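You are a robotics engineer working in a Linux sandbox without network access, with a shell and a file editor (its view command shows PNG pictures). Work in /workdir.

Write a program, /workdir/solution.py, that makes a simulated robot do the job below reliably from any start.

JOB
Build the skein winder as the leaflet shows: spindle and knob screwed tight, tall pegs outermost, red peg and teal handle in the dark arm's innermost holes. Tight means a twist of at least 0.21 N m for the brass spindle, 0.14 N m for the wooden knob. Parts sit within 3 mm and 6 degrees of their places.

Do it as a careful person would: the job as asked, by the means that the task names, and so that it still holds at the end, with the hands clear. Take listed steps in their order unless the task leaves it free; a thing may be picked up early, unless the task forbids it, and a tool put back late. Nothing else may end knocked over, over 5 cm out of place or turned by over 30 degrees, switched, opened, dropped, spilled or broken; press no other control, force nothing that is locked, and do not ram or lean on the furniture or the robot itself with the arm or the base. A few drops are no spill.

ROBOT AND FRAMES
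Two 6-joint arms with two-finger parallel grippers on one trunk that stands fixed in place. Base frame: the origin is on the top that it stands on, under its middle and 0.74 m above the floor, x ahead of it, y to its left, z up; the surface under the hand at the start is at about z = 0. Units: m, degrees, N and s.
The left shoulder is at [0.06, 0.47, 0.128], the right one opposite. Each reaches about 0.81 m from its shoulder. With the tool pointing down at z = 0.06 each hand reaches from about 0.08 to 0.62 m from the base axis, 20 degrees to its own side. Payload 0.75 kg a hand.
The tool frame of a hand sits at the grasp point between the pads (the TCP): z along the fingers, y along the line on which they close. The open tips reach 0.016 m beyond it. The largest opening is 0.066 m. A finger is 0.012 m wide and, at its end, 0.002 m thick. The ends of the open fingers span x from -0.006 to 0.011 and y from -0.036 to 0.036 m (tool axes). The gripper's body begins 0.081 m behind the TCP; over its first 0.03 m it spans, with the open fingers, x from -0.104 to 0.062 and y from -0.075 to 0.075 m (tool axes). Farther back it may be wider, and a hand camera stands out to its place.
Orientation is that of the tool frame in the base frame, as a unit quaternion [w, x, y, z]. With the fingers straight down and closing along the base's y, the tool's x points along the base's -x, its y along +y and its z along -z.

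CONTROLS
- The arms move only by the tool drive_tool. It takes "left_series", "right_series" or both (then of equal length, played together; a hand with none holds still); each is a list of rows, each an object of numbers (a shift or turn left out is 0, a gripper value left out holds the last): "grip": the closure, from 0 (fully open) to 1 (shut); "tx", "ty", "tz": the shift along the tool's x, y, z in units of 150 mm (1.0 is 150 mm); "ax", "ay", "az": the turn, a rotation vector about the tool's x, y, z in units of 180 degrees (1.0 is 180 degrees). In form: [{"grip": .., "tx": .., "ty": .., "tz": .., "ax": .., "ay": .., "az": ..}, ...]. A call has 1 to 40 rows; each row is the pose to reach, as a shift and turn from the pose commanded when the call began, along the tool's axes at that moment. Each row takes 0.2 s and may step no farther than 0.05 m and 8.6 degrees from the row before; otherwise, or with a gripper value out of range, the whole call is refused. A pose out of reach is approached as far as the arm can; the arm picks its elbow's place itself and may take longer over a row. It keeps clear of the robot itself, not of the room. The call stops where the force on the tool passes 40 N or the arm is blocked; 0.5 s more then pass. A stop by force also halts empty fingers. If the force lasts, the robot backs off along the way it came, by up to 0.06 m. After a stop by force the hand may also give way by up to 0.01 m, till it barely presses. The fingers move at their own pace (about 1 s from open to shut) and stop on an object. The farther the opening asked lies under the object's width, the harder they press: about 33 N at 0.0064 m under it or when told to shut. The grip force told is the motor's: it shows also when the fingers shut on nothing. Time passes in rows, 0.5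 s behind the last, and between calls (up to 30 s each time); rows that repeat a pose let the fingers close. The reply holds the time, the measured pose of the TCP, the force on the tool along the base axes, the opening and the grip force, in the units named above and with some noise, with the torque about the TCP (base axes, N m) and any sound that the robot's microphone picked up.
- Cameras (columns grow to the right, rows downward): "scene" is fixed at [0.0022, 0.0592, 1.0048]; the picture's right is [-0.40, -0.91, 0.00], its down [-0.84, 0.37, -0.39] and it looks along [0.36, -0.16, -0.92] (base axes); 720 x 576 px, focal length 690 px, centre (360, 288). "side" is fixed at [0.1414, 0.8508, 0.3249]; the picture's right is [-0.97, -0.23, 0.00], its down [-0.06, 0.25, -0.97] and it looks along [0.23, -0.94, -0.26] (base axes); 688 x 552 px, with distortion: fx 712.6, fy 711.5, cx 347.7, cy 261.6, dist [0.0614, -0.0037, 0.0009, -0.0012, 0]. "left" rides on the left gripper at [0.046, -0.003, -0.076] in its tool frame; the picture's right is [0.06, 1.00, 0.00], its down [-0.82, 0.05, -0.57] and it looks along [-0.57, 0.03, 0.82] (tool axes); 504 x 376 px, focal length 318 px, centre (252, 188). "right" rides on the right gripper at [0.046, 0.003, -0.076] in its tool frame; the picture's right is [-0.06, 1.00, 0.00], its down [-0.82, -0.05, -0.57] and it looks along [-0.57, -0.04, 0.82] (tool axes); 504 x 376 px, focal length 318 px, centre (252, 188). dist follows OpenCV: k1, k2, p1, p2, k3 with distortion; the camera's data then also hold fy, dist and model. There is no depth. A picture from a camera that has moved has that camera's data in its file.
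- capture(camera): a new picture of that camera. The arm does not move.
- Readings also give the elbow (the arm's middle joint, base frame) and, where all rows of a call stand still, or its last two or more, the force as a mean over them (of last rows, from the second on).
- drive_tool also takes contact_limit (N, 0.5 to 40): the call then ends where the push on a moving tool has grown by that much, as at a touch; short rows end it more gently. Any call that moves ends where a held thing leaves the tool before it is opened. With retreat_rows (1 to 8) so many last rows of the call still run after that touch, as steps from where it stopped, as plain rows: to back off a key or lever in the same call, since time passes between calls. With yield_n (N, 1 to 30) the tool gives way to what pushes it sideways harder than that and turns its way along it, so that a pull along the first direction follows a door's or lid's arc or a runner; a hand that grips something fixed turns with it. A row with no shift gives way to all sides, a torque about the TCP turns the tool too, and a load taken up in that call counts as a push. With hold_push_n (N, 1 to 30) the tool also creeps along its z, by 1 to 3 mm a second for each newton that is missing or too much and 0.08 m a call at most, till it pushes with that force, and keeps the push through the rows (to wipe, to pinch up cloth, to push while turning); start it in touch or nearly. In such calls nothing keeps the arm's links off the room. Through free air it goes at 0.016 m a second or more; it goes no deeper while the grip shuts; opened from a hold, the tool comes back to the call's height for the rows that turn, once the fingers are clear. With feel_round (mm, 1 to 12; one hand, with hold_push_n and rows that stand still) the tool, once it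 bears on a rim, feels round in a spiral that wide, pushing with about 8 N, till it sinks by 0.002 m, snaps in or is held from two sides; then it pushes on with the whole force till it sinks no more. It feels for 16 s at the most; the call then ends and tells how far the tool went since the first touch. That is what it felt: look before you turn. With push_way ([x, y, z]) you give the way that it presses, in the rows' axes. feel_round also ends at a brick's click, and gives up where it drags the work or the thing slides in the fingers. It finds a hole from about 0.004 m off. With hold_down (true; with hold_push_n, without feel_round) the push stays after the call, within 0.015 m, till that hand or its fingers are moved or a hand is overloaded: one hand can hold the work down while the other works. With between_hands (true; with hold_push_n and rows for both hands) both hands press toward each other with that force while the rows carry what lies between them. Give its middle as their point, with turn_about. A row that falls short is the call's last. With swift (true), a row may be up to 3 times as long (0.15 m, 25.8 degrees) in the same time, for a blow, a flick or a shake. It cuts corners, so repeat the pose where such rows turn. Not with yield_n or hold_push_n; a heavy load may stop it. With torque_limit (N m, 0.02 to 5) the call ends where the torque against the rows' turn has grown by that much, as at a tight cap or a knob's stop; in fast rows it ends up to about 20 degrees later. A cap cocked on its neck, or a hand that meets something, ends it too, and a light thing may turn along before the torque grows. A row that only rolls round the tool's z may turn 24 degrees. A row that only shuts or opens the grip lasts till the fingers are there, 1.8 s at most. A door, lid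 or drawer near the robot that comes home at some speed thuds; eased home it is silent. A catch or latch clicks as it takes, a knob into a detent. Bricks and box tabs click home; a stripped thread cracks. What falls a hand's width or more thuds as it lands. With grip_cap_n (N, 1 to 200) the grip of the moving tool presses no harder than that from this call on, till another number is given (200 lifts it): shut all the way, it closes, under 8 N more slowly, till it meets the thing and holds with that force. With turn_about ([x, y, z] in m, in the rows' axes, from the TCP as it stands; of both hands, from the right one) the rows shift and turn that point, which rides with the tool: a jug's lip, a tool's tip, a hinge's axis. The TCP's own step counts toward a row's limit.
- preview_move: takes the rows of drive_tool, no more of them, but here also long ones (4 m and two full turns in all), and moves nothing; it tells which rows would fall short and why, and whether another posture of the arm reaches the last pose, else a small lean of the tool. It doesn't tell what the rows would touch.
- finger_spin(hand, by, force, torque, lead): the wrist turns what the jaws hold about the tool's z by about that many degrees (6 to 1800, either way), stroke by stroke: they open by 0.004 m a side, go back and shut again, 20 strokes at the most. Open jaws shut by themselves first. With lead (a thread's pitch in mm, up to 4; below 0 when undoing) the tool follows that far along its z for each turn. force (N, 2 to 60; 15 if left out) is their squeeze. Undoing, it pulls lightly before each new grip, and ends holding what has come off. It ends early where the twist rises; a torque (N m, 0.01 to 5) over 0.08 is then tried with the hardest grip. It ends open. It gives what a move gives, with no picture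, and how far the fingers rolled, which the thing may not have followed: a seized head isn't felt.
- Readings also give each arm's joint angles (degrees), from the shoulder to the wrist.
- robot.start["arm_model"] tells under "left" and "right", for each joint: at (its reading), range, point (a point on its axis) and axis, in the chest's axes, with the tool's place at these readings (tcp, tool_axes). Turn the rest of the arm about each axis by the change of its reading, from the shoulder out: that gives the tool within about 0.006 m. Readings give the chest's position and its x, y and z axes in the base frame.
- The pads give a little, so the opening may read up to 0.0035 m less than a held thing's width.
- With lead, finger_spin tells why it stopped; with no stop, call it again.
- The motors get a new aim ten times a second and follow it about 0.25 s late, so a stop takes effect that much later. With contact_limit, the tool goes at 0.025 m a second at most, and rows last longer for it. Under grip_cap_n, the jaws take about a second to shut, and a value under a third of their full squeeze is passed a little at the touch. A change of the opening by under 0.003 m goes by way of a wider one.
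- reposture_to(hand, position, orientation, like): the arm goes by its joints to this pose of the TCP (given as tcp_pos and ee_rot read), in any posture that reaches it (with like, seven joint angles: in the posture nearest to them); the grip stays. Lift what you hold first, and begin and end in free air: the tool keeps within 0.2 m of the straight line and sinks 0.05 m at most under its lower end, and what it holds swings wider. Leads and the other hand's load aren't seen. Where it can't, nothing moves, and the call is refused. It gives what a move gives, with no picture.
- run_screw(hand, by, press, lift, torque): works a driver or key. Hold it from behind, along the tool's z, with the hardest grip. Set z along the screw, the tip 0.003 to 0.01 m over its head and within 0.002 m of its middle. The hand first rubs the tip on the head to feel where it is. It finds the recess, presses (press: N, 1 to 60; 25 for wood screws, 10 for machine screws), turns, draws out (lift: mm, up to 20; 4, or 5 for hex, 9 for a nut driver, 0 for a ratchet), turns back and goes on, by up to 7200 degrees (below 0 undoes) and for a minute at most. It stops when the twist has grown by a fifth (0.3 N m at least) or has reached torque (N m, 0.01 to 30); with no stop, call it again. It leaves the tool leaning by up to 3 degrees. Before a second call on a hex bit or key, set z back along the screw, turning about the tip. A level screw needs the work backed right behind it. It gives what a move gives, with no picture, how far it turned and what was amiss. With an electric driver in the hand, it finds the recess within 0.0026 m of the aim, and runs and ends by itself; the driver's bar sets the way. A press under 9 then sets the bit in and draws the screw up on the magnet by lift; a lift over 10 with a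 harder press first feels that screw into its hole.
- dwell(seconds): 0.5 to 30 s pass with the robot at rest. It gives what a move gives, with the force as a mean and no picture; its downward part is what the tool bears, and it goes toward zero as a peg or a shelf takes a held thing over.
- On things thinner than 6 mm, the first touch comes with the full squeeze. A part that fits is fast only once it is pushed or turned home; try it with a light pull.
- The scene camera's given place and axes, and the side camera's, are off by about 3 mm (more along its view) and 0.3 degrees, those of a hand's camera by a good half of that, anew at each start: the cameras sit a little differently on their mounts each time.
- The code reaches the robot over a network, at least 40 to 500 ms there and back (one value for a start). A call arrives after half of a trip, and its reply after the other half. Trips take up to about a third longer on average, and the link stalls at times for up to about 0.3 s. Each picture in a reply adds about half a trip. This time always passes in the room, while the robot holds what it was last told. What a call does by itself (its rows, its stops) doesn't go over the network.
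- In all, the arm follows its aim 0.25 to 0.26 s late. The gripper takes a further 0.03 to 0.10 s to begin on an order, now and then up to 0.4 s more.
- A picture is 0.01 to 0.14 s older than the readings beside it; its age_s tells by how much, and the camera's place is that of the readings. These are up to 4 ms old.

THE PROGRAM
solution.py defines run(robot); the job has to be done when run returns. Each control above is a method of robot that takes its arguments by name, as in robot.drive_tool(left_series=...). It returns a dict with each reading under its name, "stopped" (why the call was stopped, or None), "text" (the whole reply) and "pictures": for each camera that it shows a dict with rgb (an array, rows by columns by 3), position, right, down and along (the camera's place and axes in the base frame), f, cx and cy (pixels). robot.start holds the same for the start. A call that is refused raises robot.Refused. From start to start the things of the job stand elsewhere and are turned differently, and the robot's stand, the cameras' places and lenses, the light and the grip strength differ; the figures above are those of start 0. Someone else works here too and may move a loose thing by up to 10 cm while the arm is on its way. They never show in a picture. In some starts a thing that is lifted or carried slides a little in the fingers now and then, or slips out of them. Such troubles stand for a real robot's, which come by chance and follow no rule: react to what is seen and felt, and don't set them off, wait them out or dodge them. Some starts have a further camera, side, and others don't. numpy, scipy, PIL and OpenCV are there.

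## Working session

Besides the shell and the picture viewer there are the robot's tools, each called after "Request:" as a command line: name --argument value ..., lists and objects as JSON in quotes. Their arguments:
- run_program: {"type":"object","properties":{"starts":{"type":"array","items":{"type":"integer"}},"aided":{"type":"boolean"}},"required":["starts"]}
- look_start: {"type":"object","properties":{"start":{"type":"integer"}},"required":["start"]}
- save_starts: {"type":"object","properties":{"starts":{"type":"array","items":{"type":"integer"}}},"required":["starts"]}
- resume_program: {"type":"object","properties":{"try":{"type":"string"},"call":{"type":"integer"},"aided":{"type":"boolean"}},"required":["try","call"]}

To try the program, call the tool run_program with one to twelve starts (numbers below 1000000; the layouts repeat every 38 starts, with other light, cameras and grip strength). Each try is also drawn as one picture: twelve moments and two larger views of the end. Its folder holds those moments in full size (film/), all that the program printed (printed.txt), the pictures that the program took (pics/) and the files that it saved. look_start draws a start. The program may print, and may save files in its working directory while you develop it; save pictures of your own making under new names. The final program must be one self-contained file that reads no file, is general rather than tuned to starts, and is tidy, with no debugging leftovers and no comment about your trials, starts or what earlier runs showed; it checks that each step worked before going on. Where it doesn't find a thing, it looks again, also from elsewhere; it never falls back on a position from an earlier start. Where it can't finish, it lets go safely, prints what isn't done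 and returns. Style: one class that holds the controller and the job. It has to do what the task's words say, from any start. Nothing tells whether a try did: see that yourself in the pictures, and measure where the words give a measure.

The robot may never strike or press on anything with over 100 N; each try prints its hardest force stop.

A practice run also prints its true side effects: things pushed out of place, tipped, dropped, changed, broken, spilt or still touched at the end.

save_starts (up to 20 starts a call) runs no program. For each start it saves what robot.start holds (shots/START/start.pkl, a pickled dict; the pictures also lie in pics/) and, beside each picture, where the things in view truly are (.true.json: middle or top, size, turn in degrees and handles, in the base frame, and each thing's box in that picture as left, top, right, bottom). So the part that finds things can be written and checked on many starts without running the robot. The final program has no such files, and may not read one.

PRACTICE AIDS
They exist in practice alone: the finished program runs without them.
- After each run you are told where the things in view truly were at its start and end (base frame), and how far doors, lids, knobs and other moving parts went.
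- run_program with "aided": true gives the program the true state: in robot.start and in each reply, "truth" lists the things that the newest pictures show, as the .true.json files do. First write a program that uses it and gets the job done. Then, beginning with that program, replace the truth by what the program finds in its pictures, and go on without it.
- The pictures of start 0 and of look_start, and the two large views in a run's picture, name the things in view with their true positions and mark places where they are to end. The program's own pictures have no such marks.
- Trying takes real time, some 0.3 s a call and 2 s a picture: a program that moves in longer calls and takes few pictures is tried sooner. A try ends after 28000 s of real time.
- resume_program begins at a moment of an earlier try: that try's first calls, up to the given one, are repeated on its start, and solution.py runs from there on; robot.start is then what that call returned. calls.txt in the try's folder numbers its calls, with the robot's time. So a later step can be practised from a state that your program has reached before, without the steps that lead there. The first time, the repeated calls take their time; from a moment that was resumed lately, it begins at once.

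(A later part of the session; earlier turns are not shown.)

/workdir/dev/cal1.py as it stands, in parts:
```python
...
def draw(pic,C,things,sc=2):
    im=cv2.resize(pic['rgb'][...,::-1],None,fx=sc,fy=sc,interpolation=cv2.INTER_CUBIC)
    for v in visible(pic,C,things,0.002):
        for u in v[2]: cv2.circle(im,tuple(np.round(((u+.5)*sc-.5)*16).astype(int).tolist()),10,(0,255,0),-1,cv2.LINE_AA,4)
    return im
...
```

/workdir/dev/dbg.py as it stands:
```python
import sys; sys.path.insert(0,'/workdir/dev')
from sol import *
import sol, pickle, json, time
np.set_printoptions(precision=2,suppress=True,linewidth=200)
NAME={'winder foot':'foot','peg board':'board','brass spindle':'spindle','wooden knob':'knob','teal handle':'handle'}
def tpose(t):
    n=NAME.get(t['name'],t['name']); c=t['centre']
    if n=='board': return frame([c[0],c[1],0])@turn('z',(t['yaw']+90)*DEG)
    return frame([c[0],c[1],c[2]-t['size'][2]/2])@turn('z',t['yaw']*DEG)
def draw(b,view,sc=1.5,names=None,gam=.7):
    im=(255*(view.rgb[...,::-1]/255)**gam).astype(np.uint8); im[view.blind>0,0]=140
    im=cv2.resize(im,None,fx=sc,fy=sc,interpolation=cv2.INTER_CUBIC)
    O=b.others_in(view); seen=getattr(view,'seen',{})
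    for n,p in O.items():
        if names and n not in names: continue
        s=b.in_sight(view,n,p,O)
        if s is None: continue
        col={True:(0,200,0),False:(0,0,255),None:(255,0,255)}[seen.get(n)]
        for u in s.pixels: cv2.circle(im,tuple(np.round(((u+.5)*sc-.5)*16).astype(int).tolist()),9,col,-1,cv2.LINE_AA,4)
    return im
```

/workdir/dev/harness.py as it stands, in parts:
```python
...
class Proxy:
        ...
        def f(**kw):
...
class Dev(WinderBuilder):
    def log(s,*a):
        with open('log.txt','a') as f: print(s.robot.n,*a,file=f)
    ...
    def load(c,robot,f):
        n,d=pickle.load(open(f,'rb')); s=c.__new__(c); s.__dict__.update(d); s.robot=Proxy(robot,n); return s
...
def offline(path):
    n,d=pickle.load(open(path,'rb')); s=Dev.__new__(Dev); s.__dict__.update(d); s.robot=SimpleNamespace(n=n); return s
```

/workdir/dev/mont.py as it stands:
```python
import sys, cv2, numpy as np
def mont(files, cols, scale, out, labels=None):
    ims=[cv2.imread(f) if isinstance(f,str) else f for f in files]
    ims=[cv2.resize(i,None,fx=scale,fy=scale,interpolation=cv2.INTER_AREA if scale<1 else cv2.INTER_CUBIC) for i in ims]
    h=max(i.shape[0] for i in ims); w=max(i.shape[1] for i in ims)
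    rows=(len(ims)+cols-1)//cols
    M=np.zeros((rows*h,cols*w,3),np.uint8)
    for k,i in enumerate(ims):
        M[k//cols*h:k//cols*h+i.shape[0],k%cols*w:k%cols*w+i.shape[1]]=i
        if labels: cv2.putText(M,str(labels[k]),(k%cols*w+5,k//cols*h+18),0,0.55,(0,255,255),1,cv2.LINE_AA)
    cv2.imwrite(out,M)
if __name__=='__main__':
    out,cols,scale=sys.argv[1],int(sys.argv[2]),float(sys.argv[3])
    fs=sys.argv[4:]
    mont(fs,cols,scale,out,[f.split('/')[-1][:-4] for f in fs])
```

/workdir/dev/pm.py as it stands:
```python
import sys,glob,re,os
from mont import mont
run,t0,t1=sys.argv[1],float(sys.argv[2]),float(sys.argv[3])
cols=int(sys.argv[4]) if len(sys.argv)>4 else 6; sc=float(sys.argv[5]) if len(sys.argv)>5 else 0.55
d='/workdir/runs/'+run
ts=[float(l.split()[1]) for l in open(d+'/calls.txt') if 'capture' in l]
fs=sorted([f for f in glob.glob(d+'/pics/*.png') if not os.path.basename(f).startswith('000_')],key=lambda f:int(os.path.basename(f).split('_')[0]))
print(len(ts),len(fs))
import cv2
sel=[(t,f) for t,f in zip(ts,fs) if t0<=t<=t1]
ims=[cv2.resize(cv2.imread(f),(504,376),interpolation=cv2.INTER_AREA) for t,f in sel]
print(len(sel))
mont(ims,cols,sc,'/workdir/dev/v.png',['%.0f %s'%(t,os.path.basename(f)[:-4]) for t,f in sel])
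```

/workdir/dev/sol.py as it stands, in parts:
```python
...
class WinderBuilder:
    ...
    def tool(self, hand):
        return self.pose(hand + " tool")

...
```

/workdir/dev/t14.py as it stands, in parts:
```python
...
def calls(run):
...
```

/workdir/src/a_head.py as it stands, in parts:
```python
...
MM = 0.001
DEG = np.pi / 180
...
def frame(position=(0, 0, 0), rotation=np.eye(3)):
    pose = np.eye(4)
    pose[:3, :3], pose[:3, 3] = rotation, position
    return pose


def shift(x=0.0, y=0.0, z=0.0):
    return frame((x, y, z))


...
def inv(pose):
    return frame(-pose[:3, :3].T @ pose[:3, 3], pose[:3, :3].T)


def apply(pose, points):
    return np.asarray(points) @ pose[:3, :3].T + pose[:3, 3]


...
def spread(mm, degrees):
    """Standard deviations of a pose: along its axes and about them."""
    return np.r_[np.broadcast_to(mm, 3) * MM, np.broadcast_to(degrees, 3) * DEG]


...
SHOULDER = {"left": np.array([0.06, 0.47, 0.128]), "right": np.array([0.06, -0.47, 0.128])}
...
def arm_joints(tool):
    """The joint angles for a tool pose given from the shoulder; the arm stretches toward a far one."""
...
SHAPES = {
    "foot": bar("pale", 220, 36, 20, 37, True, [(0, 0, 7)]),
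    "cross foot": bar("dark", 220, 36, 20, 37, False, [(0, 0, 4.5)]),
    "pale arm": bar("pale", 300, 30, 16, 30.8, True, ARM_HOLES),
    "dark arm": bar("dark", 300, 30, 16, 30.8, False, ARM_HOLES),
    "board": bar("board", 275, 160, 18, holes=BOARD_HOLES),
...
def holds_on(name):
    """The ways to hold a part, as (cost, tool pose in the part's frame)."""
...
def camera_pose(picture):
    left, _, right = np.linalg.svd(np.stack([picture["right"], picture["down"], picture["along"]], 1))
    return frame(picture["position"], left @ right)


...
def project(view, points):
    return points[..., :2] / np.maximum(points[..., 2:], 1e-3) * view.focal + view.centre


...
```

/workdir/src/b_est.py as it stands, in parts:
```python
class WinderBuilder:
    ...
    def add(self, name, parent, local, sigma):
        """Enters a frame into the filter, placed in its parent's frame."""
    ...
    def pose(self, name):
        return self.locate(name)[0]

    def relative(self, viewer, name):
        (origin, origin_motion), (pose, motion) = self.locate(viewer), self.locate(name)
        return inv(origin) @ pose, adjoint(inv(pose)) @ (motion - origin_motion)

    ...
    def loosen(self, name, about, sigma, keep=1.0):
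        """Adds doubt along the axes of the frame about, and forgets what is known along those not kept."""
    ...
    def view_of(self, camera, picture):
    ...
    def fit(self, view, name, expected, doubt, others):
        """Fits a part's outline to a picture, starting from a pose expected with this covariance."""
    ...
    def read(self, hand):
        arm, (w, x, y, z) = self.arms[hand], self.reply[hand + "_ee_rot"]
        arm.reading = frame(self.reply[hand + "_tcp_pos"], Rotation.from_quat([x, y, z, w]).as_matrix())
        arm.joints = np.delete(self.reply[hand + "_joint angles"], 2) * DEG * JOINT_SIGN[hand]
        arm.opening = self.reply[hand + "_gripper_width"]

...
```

```bash
cd /workdir/runs; for d in 04[0-6]*/ 03[0-9]*/; do [ -f $d/log.txt ] || continue; grep -v -E 'LOOK|settle' $d/log.txt | awk -v d=$d '/PART/{if(p)print d, s; p=0} /PART (red peg|handle|tall peg|spindle).*REST/{p=1; s=""} p&&/PART|sunk|released|SETBACK/{$1=""; s=s"|"$0} END{if(p)print d,s}' ; done | sed -E 's/ +/ /g' | cut -c1-200
```

```text
040_start10/ | PART handle r 12 z57 g16 c0.5 REST| . sunk 0.5 -0.1 z0.6 r-0 0 0 P6| . released 0.4 -1.2 z0.0 r0 0 0 P-6
040_start10/ | PART tall peg 2 r held c0.4 REST| . sunk 0.6 0.3 z0.3 r0 0 -0 P9| . released 0.3 -0.4 z0.0 r0 0 -0 P-7
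040_start10/ | PART tall peg 2 r held c0.1 REST| . sunk -0.4 -1.0 z-1.7 r-1 1 -0 P6| . SETBACK the tall peg 2 is not where it was
040_start10/ | PART tall peg 2 r -72 z32 g16 c6.3 REST| . SETBACK the tall peg 2 is not where it was
040_start10/ | PART tall peg 2 r -72 z32 g16 c6.4 REST| . sunk 0.1 -1.0 z0.4 r-0 1 1 P8| . released 0.0 -2.5 z1.3 r0 -0 -0 P-9
040_start10/ | PART tall peg 2 r -48 z101 g16 c4.6 REST| . sunk 3.1 0.3 z0.2 r-1 -1 -0 P7| . released -1.5 -0.5 z0.0 r0 0 -0 P-7
040_start10/ | PART tall peg 2 r held c0.1 REST| . sunk 1.1 -0.2 z-0.6 r0 0 -0 P6| . released 2.2 -0.2 z0.0 r0 0 -0 P-10
040_start14/ | PART tall peg 1 r 60 z32 g16 c6.9 REST| . SETBACK the tall peg 1 is not where it was
040_start14/ | PART tall peg 1 r -48 z58 g16 c4.7 REST| . SETBACK the tall peg 1 is not where it was
040_start14/ | PART tall peg 1 r 48 z34 g16 c5.8 REST| . SETBACK the tall peg 1 is not where it was
040_start14/ | PART tall peg 1 r -48 z98 g16 c4.7 REST| . SETBACK the tall peg 1 is not where it was
040_start14/ | PART tall peg 1 r -96 z51 g16 c4.8 REST| . SETBACK the tall peg 1 is not where it was
040_start14/ | PART tall peg 1 r 48 z34 g16 c5.9 REST| . SETBACK the tall peg 1 is not where it was
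040_start14/ | PART tall peg 1 r -48 z34 g16 c6.3 REST| . SETBACK the tall peg 1 is not where it was
040_start14/ | PART tall peg 1 r -48 z34 g16 c6.3 REST| . SETBACK the tall peg 1 is not where it was
040_start19/ | PART handle r 0 z57 g16 c0.4 REST| . sunk 1.7 0.9 z0.4 r-0 -0 -0 P6| . released 1.5 2.0 z0.0 r0 0 -0 P-7
040_start19/ | PART tall peg 2 r held c0.4 REST| . sunk 1.0 1.0 z-0.4 r1 0 0 P7| . released 1.2 0.7 z0.0 r0 0 0 P-9
040_start19/ | PART tall peg 2 r held c0.1 REST| . sunk -1.0 -0.6 z-1.6 r0 2 1 P11| . SETBACK the tall peg 2 is not where it was
040_start19/ | PART tall peg 2 r 48 z37 g16 c5.6 REST| . sunk -0.9 1.0 z-0.4 r0 -0 -0 P7| . released -0.9 0.6 z0.0 r0 0 -0 P-7
040_start19/ | PART tall peg 2 r held c0.1 REST| . sunk 0.1 -0.6 z-1.3 r-0 1 0 P11| . released 1.0 -0.2 z0.0 r0 0 -0 P-9
040_start19/ | PART tall peg 2 r held c0.1 REST| . sunk 1.6 2.2 z-0.7 r-0 1 -0 P9| . released -0.5 0.9 z0.0 r0 0 -0 P-9
040_start2/ | PART handle r 0 z57 g16 c0.2 REST| . sunk -0.8 -0.5 z-0.3 r-1 1 0 P9| . released -1.0 -0.4 z0.0 r0 0 0 P-8
040_start22/ | PART tall peg 1 l -48 z101 g16 c4.0 REST| . sunk 3.3 0.0 z0.7 r-0 -1 -0 P9| . released 1.4 -0.2 z0.0 r0 0 -0 P-7
040_start22/ | PART tall peg 2 r -60 z96 g16 c5.4 REST| . SETBACK the tall peg 2 is not where it was
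040_start22/ | PART tall peg 2 r -60 z96 g16 c5.4 REST| . SETBACK the tall peg 2 is not where it was
040_start22/ | PART tall peg 2 r -48 z98 g16 c5.6 REST| . SETBACK the tall peg 2 is not where it was
040_start24/ | PART red peg l 0 z49 g16 c0.2 REST| . sunk -0.3 1.1 z-0.4 r1 0 -0 P8| . released -0.4 1.2 z0.0 r0 0 -0 P-10
040_start27/ | PART red peg r 0 z49 g16 c-0.0 REST| . sunk -0.4 -0.6 z-1.1 r-0 1 -0 P11| . released 1.4 -0.5 z0.0 r0 0 -0 P-9
040_start3/ | PART handle r -48 z55 g16 c4.3 REST| . sunk 0.5 -0.6 z1.7 r0 -0 -0 P6| . released 2.2 1.8 z0.0 r0 0 -0 P-7
040_start5/ | PART red peg r 36 z48 g16 c5.4 REST| . sunk -0.1 -0.2 z-0.3 r0 2 -1 P10| . released -0.0 -0.6 z0.0 r0 0 -0 P-11
040_start7/ | PART red peg r 0 z49 g16 c0.7 REST| . sunk -1.3 -1.3 z0.2 r-0 1 -0 P8| . released -1.3 -1.4 z0.0 r0 0 -0 P-7
040_start7/ | PART spindle r 72 z34 g16 c3.7 REST| . sunk -0.2 0.3 z0.9 r-0 1 0 P11| . released -0.0 0.1 z0.9 r0 0 -0 P-9
040_start7/ | PART tall peg 1 r -96 z51 g16 c4.9 REST| . SETBACK the tall peg 1 is not where it was
040_start7/ | PART tall peg 1 r -48 z58 g16 c5.2 REST| . SETBACK the tall peg 1 is not where it was
040_start7/ | PART tall peg 1 l -84 z53 g16 c2.7 REST| . sunk 0.2 -0.3 z-0.2 r0 -0 -1 P10| . released 0.0 -0.6 z1.0 r0 0 -0 P-9
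040_start7/ | PART tall peg 1 l -48 z101 g16 c3.8 REST| . sunk 2.0 0.1 z1.2 r-1 -1 0 P5| . released 1.2 0.3 z0.0 r0 0 0 P-6
040_start8/ | PART red peg l 0 z49 g16 c0.2 REST| . sunk 0.1 1.0 z-0.5 r1 0 -0 P7| . released 0.4 0.8 z0.0 r0 0 -0 P-8
040_start8/ | PART tall peg 1 l -48 z101 g16 c5.4 REST| . sunk 2.3 -0.4 z-6.3 r-0 -1 -0 P-0| . SETBACK the tall peg 1 is not where it was
040_start8/ | PART tall peg 1 l -48 z101 g16 c4.0 REST| . SETBACK the tall peg 1 is not where it was
040_start8/ | PART tall peg 1 l -48 z61 g16 c3.9 REST| . sunk 2.4 -1.3 z0.2 r-0 -2 1 P11| . released 1.5 -1.4 z0.0 r0 0 0 P-7
041_start14/ | PART tall peg 2 r -84 z53 g16 c5.2 REST| . sunk 2.3 1.7 z0.4 r-0 -1 1 P6| . released 0.0 0.4 z1.7 r-0 -0 0 P-11
041_start14/ | PART tall peg 2 r -48 z101 g16 c3.9 REST| . sunk 3.3 0.2 z1.3 r1 -1 0 P6| . SETBACK the tall peg 2 is not where it was
041_start14/ | PART tall peg 2 r -48 z61 g16 c4.8 REST| . sunk 1.6 -0.3 z0.4 r-0 -1 0 P6| . released -0.1 -0.8 z0.0 r0 0 0 P-8
041_start14/ | PART tall peg 1 r -96 z51 g16 c3.8 REST| . sunk 1.2 0.4 z-1.0 r0 -0 1 P17| . released 0.0 1.0 z0.4 r0 0 -0 P-10
041_start14/ | PART tall peg 1 r -48 z101 g16 c4.6 REST| . sunk 2.2 -1.8 z2.0 r-0 0 0 P5| . released 1.8 -1.8 z0.0 r0 0 0 P-7
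041_start14/ | PART tall peg 4 l -96 z27 g16 c6.1 REST| . sunk 0.3 0.5 z-0.8 r-0 -0 0 P7| . released -0.0 0.4 z-0.8 r-0 -0 0 P-8
041_start14/ | PART tall peg 4 l -48 z101 g16 c4.0 REST| . sunk 4.2 0.8 z1.0 r1 -2 -0 P9| . released 0.5 0.8 z0.0 r0 0 -0 P-9
041_start27/ | PART red peg r 0 z49 g16 c-0.0 REST| . sunk -2.4 0.5 z-1.5 r-0 1 -0 P12| . released -2.0 0.4 z0.0 r0 0 -0 P-10
041_start27/ | PART tall peg 1 l -48 z101 g9 c7.2 REST| . sunk 1.3 -1.3 z-6.0 r-6 -7 0 P-1| . SETBACK the tall peg 1 is not where it was| . SETBACK the tall peg 1 cannot be picked up| . SETBACK the ta
042_start100/ | PART red peg l 0 z49 g16 c0.2 REST| . sunk -0.1 0.9 z-0.1 r1 0 0 P6| . released -0.1 0.9 z0.0 r0 0 0 P-10
042_start100/ | PART tall peg 1 r held c0.1 REST| . sunk -0.5 -0.8 z-2.2 r0 1 -0 P5| . SETBACK the tall peg 1 is not where it was
042_start100/ | PART tall peg 1 r -60 z59 g16 c6.1 REST| . sunk 1.1 -0.7 z-0.7 r-3 -1 0 P7| . released 0.7 -0.5 z0.0 r0 0 0 P-6
042_start103/ | PART red peg r 0 z49 g16 c-0.0 REST| . sunk 0.7 -0.3 z-0.8 r-0 1 -0 P16| . released 0.6 -0.2 z0.0 r0 0 -0 P-9
042_start109/ | PART red peg r 12 z49 g16 c0.5 REST| . sunk 0.2 1.2 z-0.6 r0 0 0 P5| . released 0.3 1.3 z0.0 r0 0 0 P-7
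042_start78/ | PART handle r 0 z57 g16 c0.2 REST| . sunk 0.5 1.0 z0.1 r-0 0 0 P8| . released 0.4 2.3 z0.0 r0 0 0 P-8
042_start79/ | PART handle r -48 z55 g16 c4.4 REST| . sunk 0.8 0.6 z1.8 r1 -1 -0 P6| . released 1.2 1.0 z0.0 r0 0 -0 P-6
042_start83/ | PART red peg r 0 z49 g16 c0.0 REST| . sunk 0.5 0.3 z-0.1 r-0 0 -0 P6| . released 0.6 0.7 z0.0 r0 0 -0 P-8
042_start83/ | PART spindle r 72 z34 g16 c4.2 REST| . sunk 2.5 1.4 z-0.2 r-1 1 2 P10| . released -0.0 1.5 z-0.3 r-1 -0 0 P-9
042_start84/ | PART red peg l 0 z49 g16 c0.3 REST| . sunk 0.1 0.4 z-0.7 r0 0 0 P6| . released 0.5 0.6 z0.0 r0 0 0 P-8
042_start86/ | PART handle l 12 z57 g16 c0.6 REST| . sunk 0.7 -0.4 z0.1 r0 -0 -1 P7| . released 0.9 -1.0 z0.0 r0 0 -1 P-8
042_start90/ | PART handle r 12 z57 g16 c0.8 REST| . sunk 0.2 -1.0 z-0.0 r1 0 0 P10| . released 0.2 -0.9 z0.0 r0 0 0 P-8
042_start95/ | PART handle r 0 z57 g16 c0.2 REST| . sunk 0.4 1.4 z0.5 r0 -0 0 P5| . released 0.4 1.4 z0.0 r0 0 0 P-6
042_start95/ | PART red peg r -72 z46 g16 c5.7 REST| . sunk 0.6 0.1 z0.6 r-0 1 0 P7| . released 0.1 0.1 z1.4 r0 -0 -0 P-8
042_start95/ | PART red peg r -48 z50 g16 c4.8 REST| . sunk -0.4 0.0 z-0.5 r0 -0 -0 P8| . released -0.5 0.2 z0.0 r0 0 -0 P-7
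042_start98/ | PART tall peg 3 r held c0.2 REST| . sunk -0.3 1.4 z0.2 r0 -1 -0 P11| . SETBACK the tall peg 3 is not where it was| . SETBACK the tall peg 3 cannot be picked up| . SETBACK the tall peg 3
044_start156/ | PART handle r 0 z57 g16 c-0.1 REST| . sunk -0.9 1.0 z0.1 r0 -0 1 P6| . released -0.7 1.4 z0.0 r0 0 0 P-9
044_start158/ | PART handle r -36 z56 g16 c4.9 REST| . sunk -0.8 0.0 z0.2 r0 0 -0 P8| . released -0.6 0.3 z0.0 r0 0 0 P-7
044_start161/ | PART handle r 12 z57 g16 c0.4 REST| . sunk 0.5 0.4 z0.5 r0 -0 -0 P11| . released 0.5 0.5 z0.0 r0 0 0 P-10
044_start165/ | PART handle l 12 z57 g16 c0.7 REST| . sunk 1.4 -0.3 z0.2 r-0 -0 0 P11| . released 1.3 -0.0 z0.0 r0 0 0 P-9
044_start168/ | PART red peg r 0 z49 g16 c-0.1 REST| . sunk -1.3 -0.7 z-1.1 r0 0 -0 P12| . released -0.8 -0.9 z0.0 r0 0 -0 P-9
044_start168/ | PART handle r 0 z57 g16 c-0.1 REST| . sunk -0.6 0.4 z-0.4 r-0 -0 -0 P8| . released 0.9 1.0 z0.0 r0 0 -0 P-10
044_start169/ | PART handle r 0 z57 g16 c0.4 REST| . sunk 0.2 0.5 z0.8 r-0 -1 1 P5| . released 0.2 0.8 z0.0 r0 0 1 P-7
044_start186/ | PART spindle r 72 z34 g16 c5.8 REST| . sunk -0.7 -1.1 z0.9 r0 0 0 P6| . released -0.0 -1.4 z0.9 r0 -0 -0 P-8
044_start189/ | PART red peg l 0 z49 g16 c0.2 REST| . sunk 0.3 -0.4 z-0.9 r-0 0 0 P6| . released 1.0 0.1 z0.0 r0 0 0 P-9
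044_start189/ | PART handle l 12 z57 g16 c0.9 REST| . sunk -0.3 0.2 z0.2 r-0 -0 0 P9| . released 0.9 0.2 z0.0 r0 0 1 P-10
046_start1046/ | PART red peg r 0 z49 g16 c0.1 REST| . sunk -2.5 -0.4 z-1.8 r-1 0 1 P9| . released -1.8 -0.4 z0.0 r0 0 1 P-9
031_start0/ | PART tall peg 4 l -96 z51 g16 c4.0 REST| . SETBACK the tall peg 4 is not where it was
031_start0/ | PART tall peg 4 l -96 z51 g16 c2.6 REST| . sunk 2.3 0.4 z1.5 r0 -1 0 P6| . released 0.1 0.3 z2.7 r0 0 -0 P-8
031_start4/ | PART tall peg 3 r -96 z51 g16 c4.6 REST| . SETBACK the tall peg 3 is not where it was
031_start4/ | PART tall peg 3 r -96 z51 g16 c4.7 REST| . SETBACK the tall peg 3 is not where it was
031_start8/ | PART tall peg 1 r held c0.3 REST| . sunk 2.1 0.4 z-0.9 r0 0 0 P9| . released 1.2 -0.5 z0.0 r0 0 0 P-1
033_start4/ | PART tall peg 4 r held c0.0 REST| . sunk -1.2 -0.8 z-0.3 r-0 1 -0 P8| . released -1.0 -0.6 z0.0 r0 0 -0 P-6
033_start4/ | PART tall peg 4 r held c0.0 REST| . sunk 1.9 1.1 z-0.2 r-0 0 -0 P8| . released 1.6 1.0 z0.0 r0 0 -0 P-7
033_start4/ | PART tall peg 4 r held c0.1 REST| . sunk -0.5 1.7 z0.3 r0 -0 0 P8| . released -0.4 1.6 z0.0 r0 0 0 P-7
033_start4/ | PART tall peg 4 r held c0.1 REST| . sunk 0.3 -1.4 z0.2 r-0 0 -1 P5| . released 0.3 -1.3 z0.0 r0 0 -1 P-7
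035_start19/ | PART tall peg 4 r held c0.5 REST| . sunk -0.5 -0.8 z0.1 r1 0 -1 P9| . released -0.2 -1.2 z0.0 r0 0 -1 P-7
035_start19/ | PART red peg r -72 z46 g16 c4.7 REST| . sunk 1.5 -0.7 z0.7 r0 -1 -1 P10| . released 0.1 -0.6 z0.7 r0 0 -0 P-7
035_start5/ | PART tall peg 2 l -72 z97 g16 c5.4 REST| . sunk -40.7 4.4 z-2.3 r-0 2 2 P11| . released -0.4 6.3 z-15.3 r-3 -0 0 P-9
035_start7/ | PART spindle r -72 z34 g16 c4.2 REST| . sunk -0.4 0.3 z-0.8 r-0 -0 -0 P8| . released 0.0 0.5 z-1.5 r-0 0 0 P-8
035_start7/ | PART tall peg 3 l -96 z51 g16 c4.6 REST| . sunk 0.2 0.1 z0.1 r0 -1 0 P8| . released 0.0 0.1 z0.4 r0 0 -0 P-8
035_start7/ | PART tall peg 3 l held c0.9 REST| . sunk -1.3 0.1 z-1.8 r0 1 -0 P5| . released -0.1 0.2 z-2.3 r0 0 -0 P-7
035_start7/ | PART tall peg 3 l held c0.9 REST| . sunk -0.5 -1.2 z0.9 r-1 -0 -0 P14| . released 0.0 -0.8 z0.1 r-0 -0 0 P-8
035_start7/ | PART tall peg 3 l held c0.9 REST| . sunk -1.2 0.5 z-1.3 r-0 1 0 P5| . released -0.0 0.7 z-1.9 r-0 -0 0 P-7
035_start7/ | PART tall peg 3 l held c0.9 REST| . sunk -0.9 0.4 z-0.1 r-0 1 -0 P10| . released -0.0 0.4 z-0.4 r-0 -0 0 P-7
036_start19/ | PART red peg r -72 z46 g16 c5.8 REST| . sunk 0.2 -0.3 z-1.6 r0 0 -0 P7| . released -0.1 -0.2 z-1.5 r0 -0 -0 P-7
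036_start19/ | PART handle r -84 z51 g16 c4.1 REST| . sunk -1.8 1.3 z-1.2 r-0 0 0 P6| . released -0.3 1.7 z-2.1 r0 0 -0 P-7
038_start19/ | PART handle l -48 z55 g16 c3.2 REST| . sunk 1.7 -0.2 z-0.1 r-1 -0 0 P7| . released 3.4 -1.8 z-0.8 r2 3 1 P-8
038_start19/ | PART handle r -48 z55 g16 c3.0 REST| . sunk 0.9 0.4 z0.6 r0 -2 0 P6| . released -0.2 0.1 z0.0 r0 0 0 P-6
038_start19/ | PART red peg r -84 z43 g16 c5.5 REST| . sunk 0.4 0.5 z-0.0 r0 0 -0 P5| . released 0.0 0.5 z0.3 r0 0 -0 P-8
038_start19/ | PART red peg r -48 z50 g16 c5.6 REST| . sunk 3.6 -1.4 z-0.1 r-1 -1 0 P6| . released 2.1 -1.5 z0.0 r0 0 -0 P-7
038_start19/ | PART tall peg 2 r -60 z99 g16 c4.1 REST| . sunk 0.5 -1.6 z-0.3 r-1 -0 -1 P8| . released 4.8 0.0 z-0.2 r0 1 0 P-9
038_start19/ | PART tall peg 2 r -60 z99 g16 c4.5 REST| . SETBACK the tall peg 2 is not where it was
038_start19/ | PART tall peg 2 r -48 z101 g16 c5.5 REST| . sunk 1.2 -0.1 z1.2 r-1 -1 0 P5| . released -3.0 -2.2 z0.0 r0 0 0 P-6
038_start3/ | PART handle r -48 z57 g16 c6.1 REST| . SETBACK the handle is not where it was
038_start3/ | PART handle r -48 z55 g16 c4.4 REST| . sunk 0.2 -0.8 z1.6 r-0 -0 -0 P5| . released 1.0 -1.8 z0.0 r0 0 -0 P-7
038_start3/ | PART red peg r -48 z50 g16 c4.2 REST| . sunk -0.6 0.9 z0.2 r-1 1 -0 P16| . released -1.1 0.6 z-0.1 r0 0 0 P-9
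038_start3/ | PART red peg r -48 z50 g16 c4.5 REST| . sunk -0.4 -0.1 z-0.0 r-1 -0 1 P6| . released -1.5 2.3 z0.0 r0 0 1 P-7
038_start3/ | PART tall peg 2 r -48 z61 g16 c5.9 REST| . sunk 0.1 1.0 z0.4 r0 -0 0 P10| . released 2.7 1.6 z0.1 r-0 0 0 P-9
038_start3/ | PART tall peg 2 r -48 z61 g16 c6.1 REST| . sunk 0.7 0.2 z0.5 r1 -1 -0 P9| . released 0.8 0.1 z0.0 r0 0 0 P-6
039_start10/ | PART handle r 12 z57 g16 c0.5 REST| . sunk 0.6 2.5 z0.8 r0 0 0 P7| . released 0.9 1.4 z0.0 r0 0 0 P-6
039_start24/ | PART red peg l 0 z49 g16 c0.1 REST| . sunk 0.6 0.2 z0.1 r0 0 0 P5| . released 0.6 0.4 z0.0 r0 0 0 P-7
```

```bash
cd /workdir/dev; cat > rp2.py <<'E'
from harness import *
import glob,sys,os
from mont import mont
def pic(f):
    j=json.load(open(f[:-4]+'.json')); j['rgb']=cv2.imread(f)[...,::-1].copy(); return j
b=offline('/workdir/runs/046_start1046/state_foot.pkl'); b.log=lambda *a:None
arm=b.arms['right']; ims=[]
def see(P,op):
    arm.reading=arm.bias@camera_pose(P)@inv(arm.mount); arm.joints=arm_joints(inv(frame(SHOULDER['right']))@arm.reading); arm.opening=op
    return b.view_of('right',P)
import re
cands=[('045_start1046',n) for n in ('077','081','083')]
fs=sorted(glob.glob('/workdir/runs/046_start1046/pics/0[6-9]*_right.png')); print([f[-13:-10] for f in fs])
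cands+=[('046_start1046',n) for n in sys.argv[1:]]
for run,n in cands:
    P=pic(f'/workdir/runs/{run}/pics/{n}_right.png'); v=see(P,0.016)
    hold=holds_on('red peg')[0][1]
    for sig in (spread((1.5,0.15,2),(0.5,2,.3)),spread((1.5,.4,2),(5,3,.3))):
        b.add('red peg','right tool',inv(hold),np.zeros(6)); b.nodes['red peg'].lost=False
        b.loosen('red peg',b.tool('right')@shift(z=0.007),sig)
        e,m=b.relative(v.camera,'red peg'); f=b.fit(v,'red peg',e,m@b.covariance@m.T,{})
        loc=b.nodes[v.camera].local@f.pose
        print(run,n,'score %.2f n%d'%(f.score,f.count),'axis in tool deg',(-loc[:2,2]/DEG).round(1),'pin',(loc[:3,3]/MM).round(1),'world tilt',((b.tool('right')@loc)[:2,2]/DEG).round(1))
        b.nodes['red peg'].local=loc; v.seen={'red peg':True}
        ims.append(draw(b,v,3,['red peg'])[250:650,550:950])
mont(ims,6,0.75,'/workdir/dev/v.png')
E
python3 rp2.py; grep -n -A12 'PART red peg' ../runs/046_start1046/log.txt | cut -c1-160 | head -20
```

```text
['060', '066', '069', '072', '079', '083', '085']
045_start1046 077 score 0.34 n125 axis in tool deg [-1.   0.6] pin [-1.   0.4 48.1] world tilt [ 0.5 -0.3]
045_start1046 077 score 0.80 n118 axis in tool deg [-0.2  8.2] pin [-0.5  6.4 47.9] world tilt [8.  0.6]
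045_start1046 081 score 0.31 n123 axis in tool deg [-1.6  0.4] pin [-1.5  0.2 48.2] world tilt [ 0.6 -1.7]
045_start1046 081 score 0.82 n115 axis in tool deg [-0.3  8.2] pin [-0.4  6.4 47.7] world tilt [ 8.5 -0.4]
045_start1046 083 score 0.30 n122 axis in tool deg [-1.7  0.4] pin [-1.6  0.2 48.2] world tilt [-0.9 -1.9]
045_start1046 083 score 0.81 n118 axis in tool deg [-0.2  8.3] pin [-0.4  6.4 47.7] world tilt [ 7.  -0.4]
23:49 PART red peg r 0 z49 g16 c0.1 REST
24-51 LOOK right [-0.1  0.2 -0.3] fot:0.78/3/c10 reg:0.85/3/c8 crt:0.67/2/c10 bod?:0.97/0/c4
25-54 LOOK right [-0.1  0.2 -1. ] fot:0.78/9/c9 reg:0.90/2/c7 crt:0.65/2/c10 bod:0.97/0/c4
26-60 LOOK right [-0.2  0.2  0.1] reg:0.82/13/c5 fot:0.76/4/c9 crt:0.83/3/c4 bod?:0.97/0/c4
27-63 LOOK right [ 0.2  0.3 -0.1] reg:0.82/3/c4 bod:0.78/10/c9
28-65 LOOK right [-0.2  0.7 -0.2] reg:0.83/2/c4 bod?:0.68/15/c8
29-65 . hover -0.3 1.1 z12.0 r0 -1 0 P-1
30-77 . sunk -2.5 -0.4 z-1.8 r-1 0 1 P9
31-82 LOOK right [0.3 0.5 0.3] bod:0.85/5/c9 reg:0.78/2/c8 ta1:0.89/9/c10 fir:0.97/2/c10 ta4?:0.70/4/c4
32-82 . released -1.8 -0.4 z0.0 r0 0 1 P-9
33-82 PART foot l 0 z18 g16 c-0.1 
34-86 LOOK left [ 0.  -0.5  0.4] fot!:0.09/16/c0 bod?:0.94/4/c4
35-86 . SETBACK the foot is not where it was 
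```

View /workdir/dev/v.png

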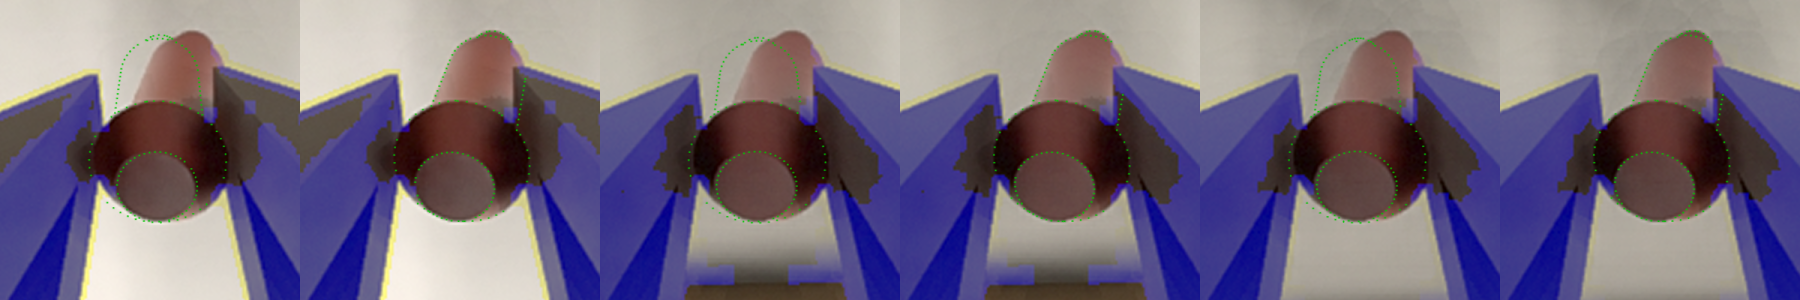

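```bash
cd /workdir/dev; cat > rp3.py <<'E'
from harness import *
import glob,sys,os,re
from multiprocessing import Pool
def pic(f):
    j=json.load(open(f[:-4]+'.json')); j['rgb']=cv2.imread(f)[...,::-1].copy(); return j
def one(d):
    out=[]
    ns=[int(l.split()[0]) for l in open(d+'/calls.txt') if 'capture' in l]
    fs=sorted([f for f in glob.glob(d+'/pics/*.png') if not os.path.basename(f).startswith('000_')],key=lambda f:int(os.path.basename(f).split('_')[0]))
    F=dict(zip(ns,fs)); L=open(d+'/log.txt').read().split('\n')
    if not os.path.exists(d+'/state_knob.pkl'): return out
    b=offline(d+'/state_knob.pkl'); b.log=lambda *a:None
    for i,l in enumerate(L):
        m=re.match(r'\d+ PART (red peg|handle|tall peg \d) (l|r) (-?\d+) z(\d+)',l)
        if not m: continue
        name,h,lean,z=m[1],{'l':'left','r':'right'}[m[2]],int(m[3]),int(m[4])
        seg=[]
        for x in L[i+1:]:
            if 'PART' in x or 'SETBACK' in x: break
            if ' LOOK '+h in x: seg.append(x)
        if len(seg)<3: continue
        n=int(seg[2].split()[0]); P=pic(F[n]); arm=b.arms[h]
        arm.reading=arm.bias@camera_pose(P)@inv(arm.mount); arm.joints=arm_joints(inv(frame(SHOULDER[h]))@arm.reading); arm.opening=2*SHAPES[name].side-.002
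        v=b.view_of(h,P)
        hold=min((H for c,H in holds_on(name)),key=lambda H:abs(np.arccos(np.clip(-H[2,2],-1,1))/DEG*np.sign(-H[2,0])-lean)+abs(H[2,3]/MM-z))
        r=[]
        for sig in (spread((1.5,0.15,2),(0.5,2,.3)),spread((1.5,.3,2),(3,2,.3))):
            b.add(name,h+' tool',inv(hold),np.zeros(6)); b.nodes[name].lost=False
            b.loosen(name,b.tool(h)@shift(z=0.007),sig)
            e,mm=b.relative(v.camera,name); f=b.fit(v,name,e,mm@b.covariance@mm.T,{})
            if f is None: r.append('none'); continue
            loc=b.nodes[v.camera].local@f.pose
            r.append('s%.2f roll%5.1f pin%5.1f'%(f.score,-loc[1,2]/DEG,loc[1,3]/MM))
        out.append('%-10s %4d %s  %s'%(name[:8],lean,' | '.join(r),d[-12:]))
    return out
with Pool(4) as p: R=sum(p.map(one,sorted(glob.glob('/workdir/runs/044_*')+glob.glob('/workdir/runs/042_*'))),[])
open('o1.txt','w').write('\n'.join(sorted(R)))
for k in ('handle','red','tall'):
    X=np.array([[float(x) for x in re.findall(r's([\d.]+) roll *([-\d.]+) pin *([-\d.]+)',l)[0]+re.findall(r's([\d.]+) roll *([-\d.]+) pin *([-\d.]+)',l)[1]] for l in R if l.startswith(k) and 'none' not in l])
    print(k,len(X),'mean',X.mean(0),'sd',X.std(0))
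for l in sorted(R):
    x=re.findall(r'roll *([-\d.]+)',l)
    if len(x)==2 and abs(float(x[1]))>1.5: print(l)
E
time python3 rp3.py
```

```text
handle 34 mean [ 0.77 -0.01  0.01  0.77 -0.02 -0.  ] sd [0.04 0.51 0.41 0.04 0.58 0.45]
red 30 mean [0.79 0.19 0.14 0.83 0.49 0.37] sd [0.11 1.23 0.94 0.04 1.96 1.5 ]
tall 94 mean [0.75 0.14 0.1  0.74 0.15 0.1 ] sd [0.08 0.44 0.56 0.08 0.5  0.61]
red peg       0 s0.33 roll  0.2 pin  0.0 | s0.82 roll  7.4 pin  5.8  /042_start86
red peg       0 s0.57 roll  3.3 pin  2.5 | s0.83 roll  4.5 pin  3.4  /042_start84
red peg       0 s0.78 roll  1.7 pin  1.3 | s0.81 roll  2.0 pin  1.5  044_start169
red peg       0 s0.81 roll  1.9 pin  1.4 | s0.84 roll  2.2 pin  1.6  044_start189
red peg      12 s0.83 roll  1.8 pin  1.4 | s0.86 roll  2.0 pin  1.5  044_start158
red peg      12 s0.83 roll  1.9 pin  1.5 | s0.85 roll  2.1 pin  1.6  /042_start76
red peg      24 s0.69 roll -3.9 pin -3.0 | s0.84 roll -4.5 pin -3.4  044_start164
tall peg     24 s0.59 roll  1.0 pin  0.5 | s0.48 roll  2.2 pin  0.9  044_start164
real	0m11.275s
user	0m20.406s
sys	0m0.613s
```

```bash
cd /workdir/dev; python3 pm.py 045_start1046 2594 2760 4 0.9
```

```text
290 290
35
```

View /workdir/dev/v.png

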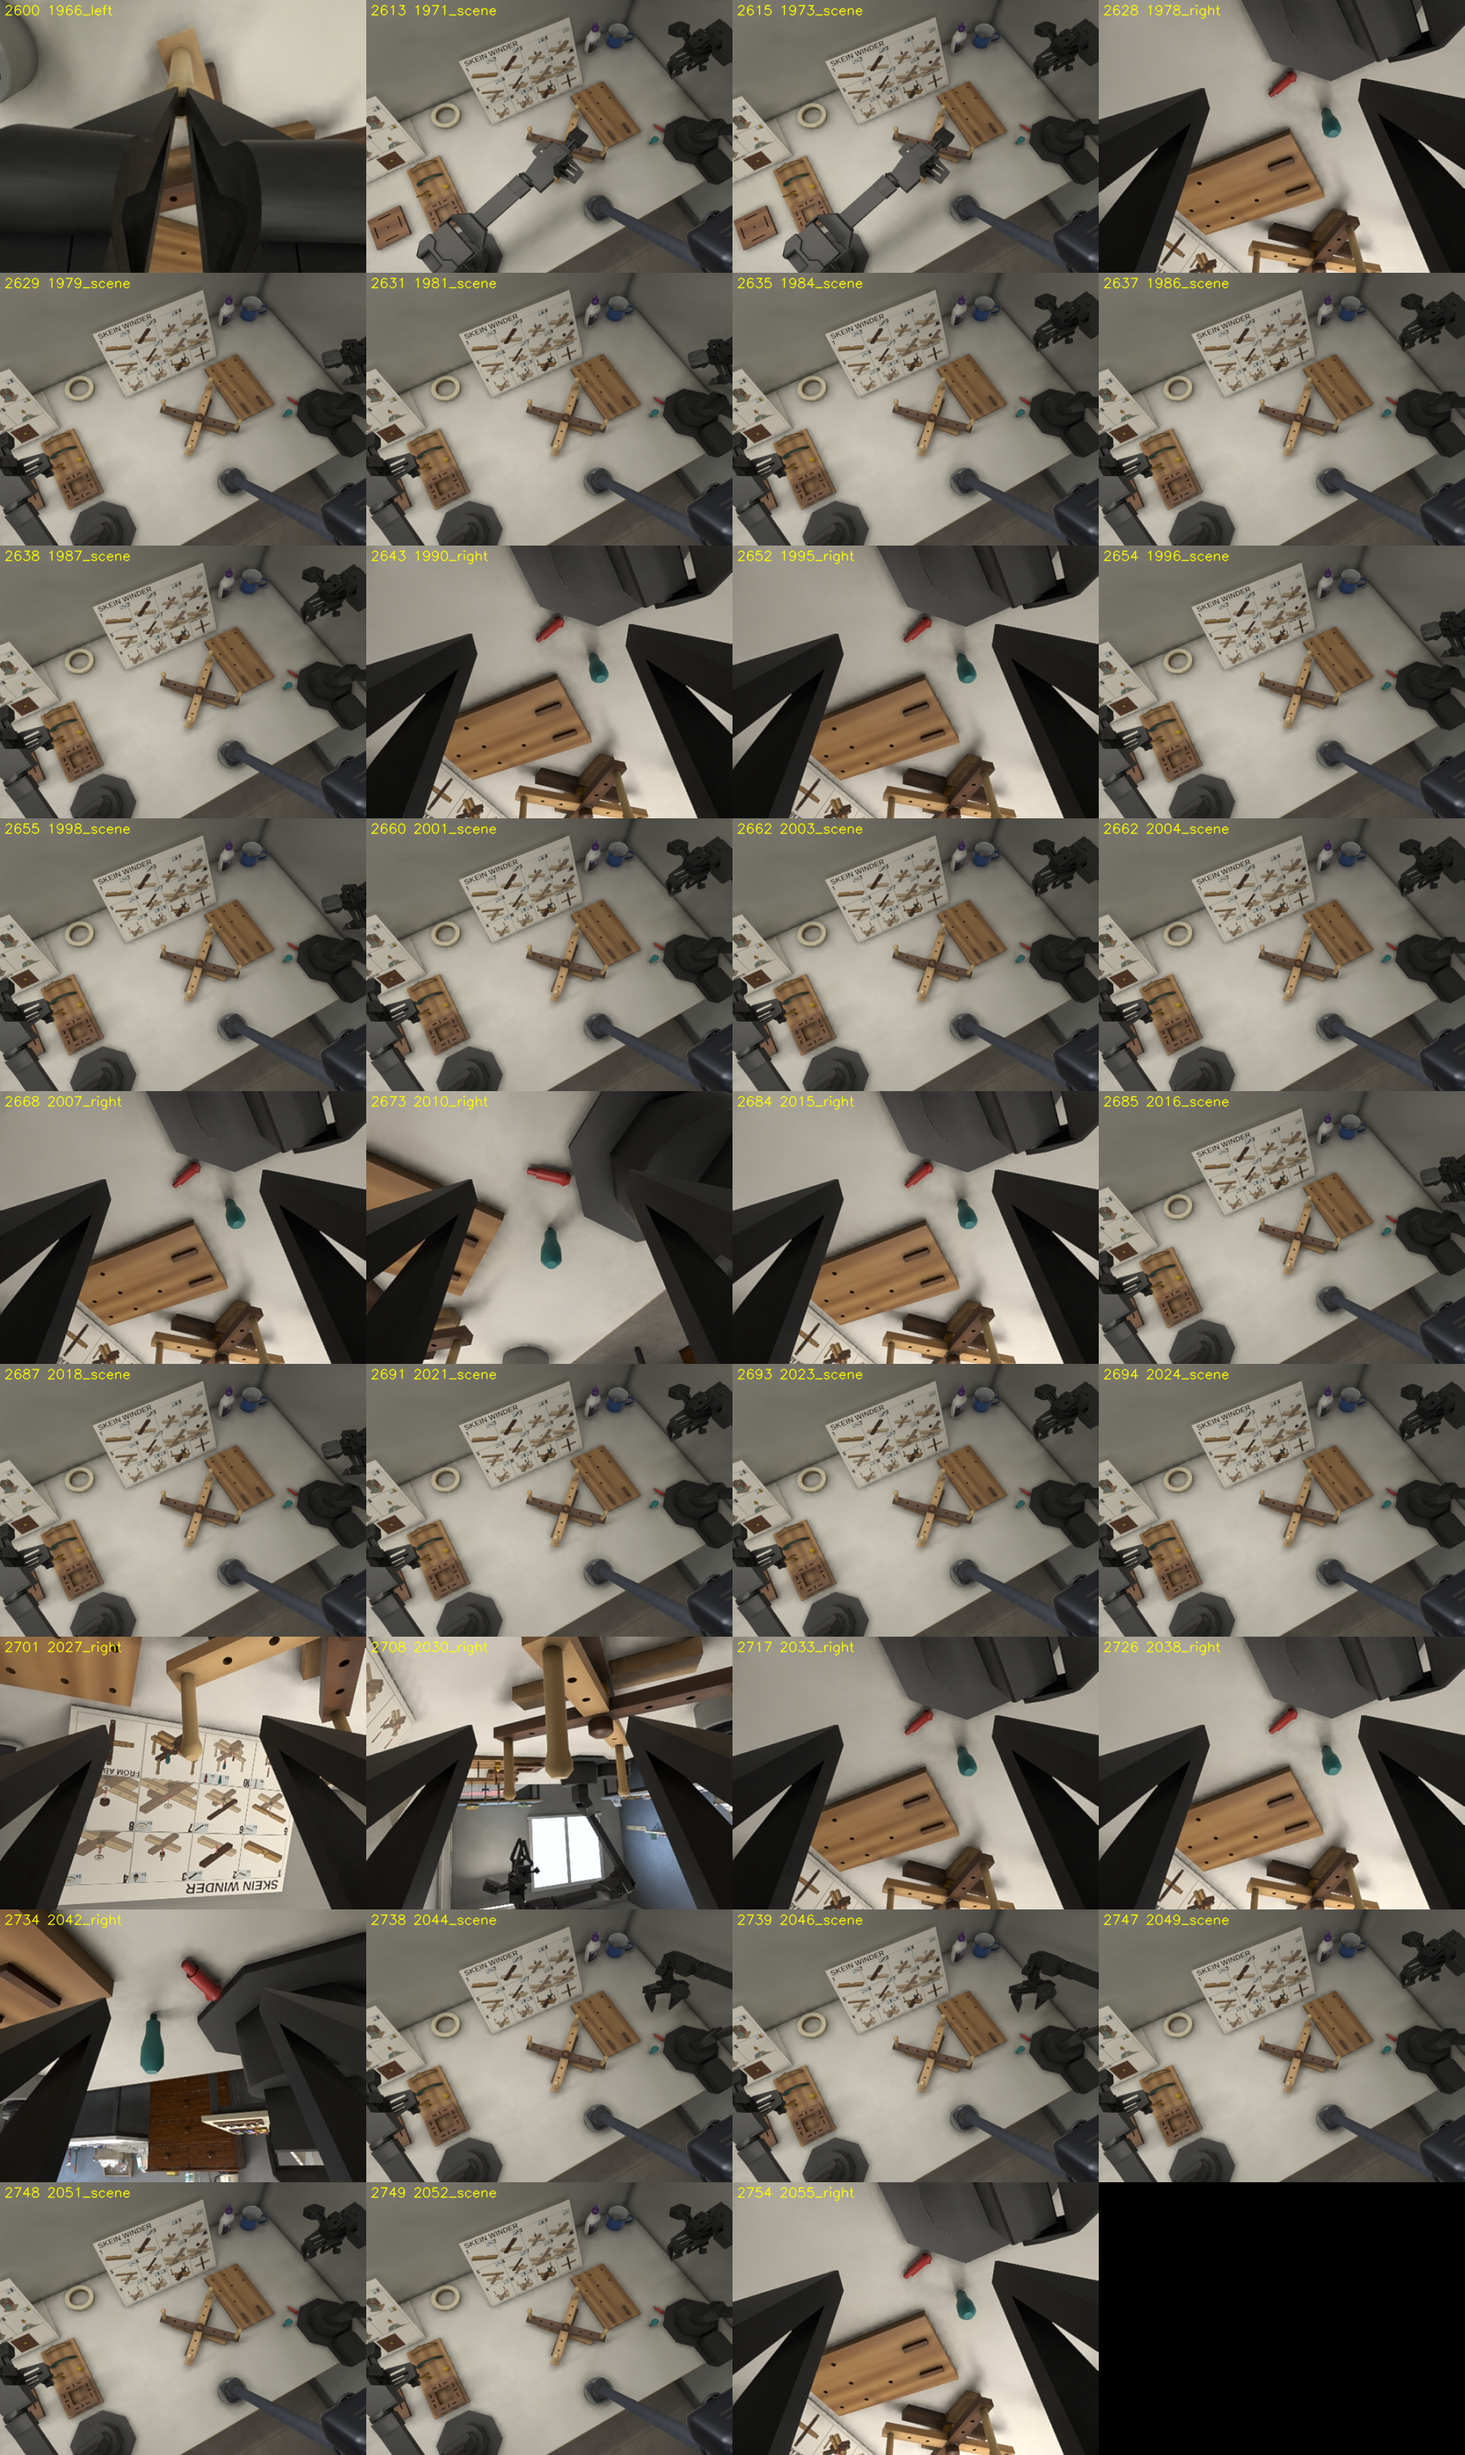

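```bash
cd /workdir/dev; cat > rp4.py <<'E'
from harness import *
from mont import mont
def pic(f):
    j=json.load(open(f[:-4]+'.json')); j['rgb']=cv2.imread(f)[...,::-1].copy(); return j
b=offline('/workdir/runs/046_start1046/state_dark_arm.pkl'); b.log=lambda *a:None
arm=b.arms['right']; ims=[]
for n in ('2042','2010','1978','058'):
    P=pic(f'/workdir/runs/045_start1046/pics/{n}_right.png')
    arm.reading=arm.bias@camera_pose(P)@inv(arm.mount); arm.joints=arm_joints(inv(frame(SHOULDER['right']))@arm.reading); arm.opening=.066
    v=b.view_of('right',P); im=(255*(v.rgb[...,::-1]/255)**.45).astype(np.uint8); im=cv2.resize(im,None,fx=1.8,fy=1.8,interpolation=cv2.INTER_CUBIC)
    C=inv(b.pose(v.camera)); a=np.arange(0,360,4)*DEG
    for r,z,col in ((.119,0,(0,0,255)),(.119,.012,(0,255,255)),(.119,.085,(255,0,0)),(.075,.012,(0,255,0)),(.075,.085,(255,0,255)),(.06,.16,(255,255,0))):
        p=apply(C,np.c_[.06+r*np.cos(a),-.47+r*np.sin(a),z+0*a]); p=p[p[:,2]>.02]
        for u in project(v,p): cv2.circle(im,tuple(np.clip(u*1.8,-99,9999).astype(int).tolist()),1,col,-1)
    ims.append(im)
mont(ims,2,1,'/workdir/dev/v.png')
E
python3 rp4.py
```

```text
(no output)
```

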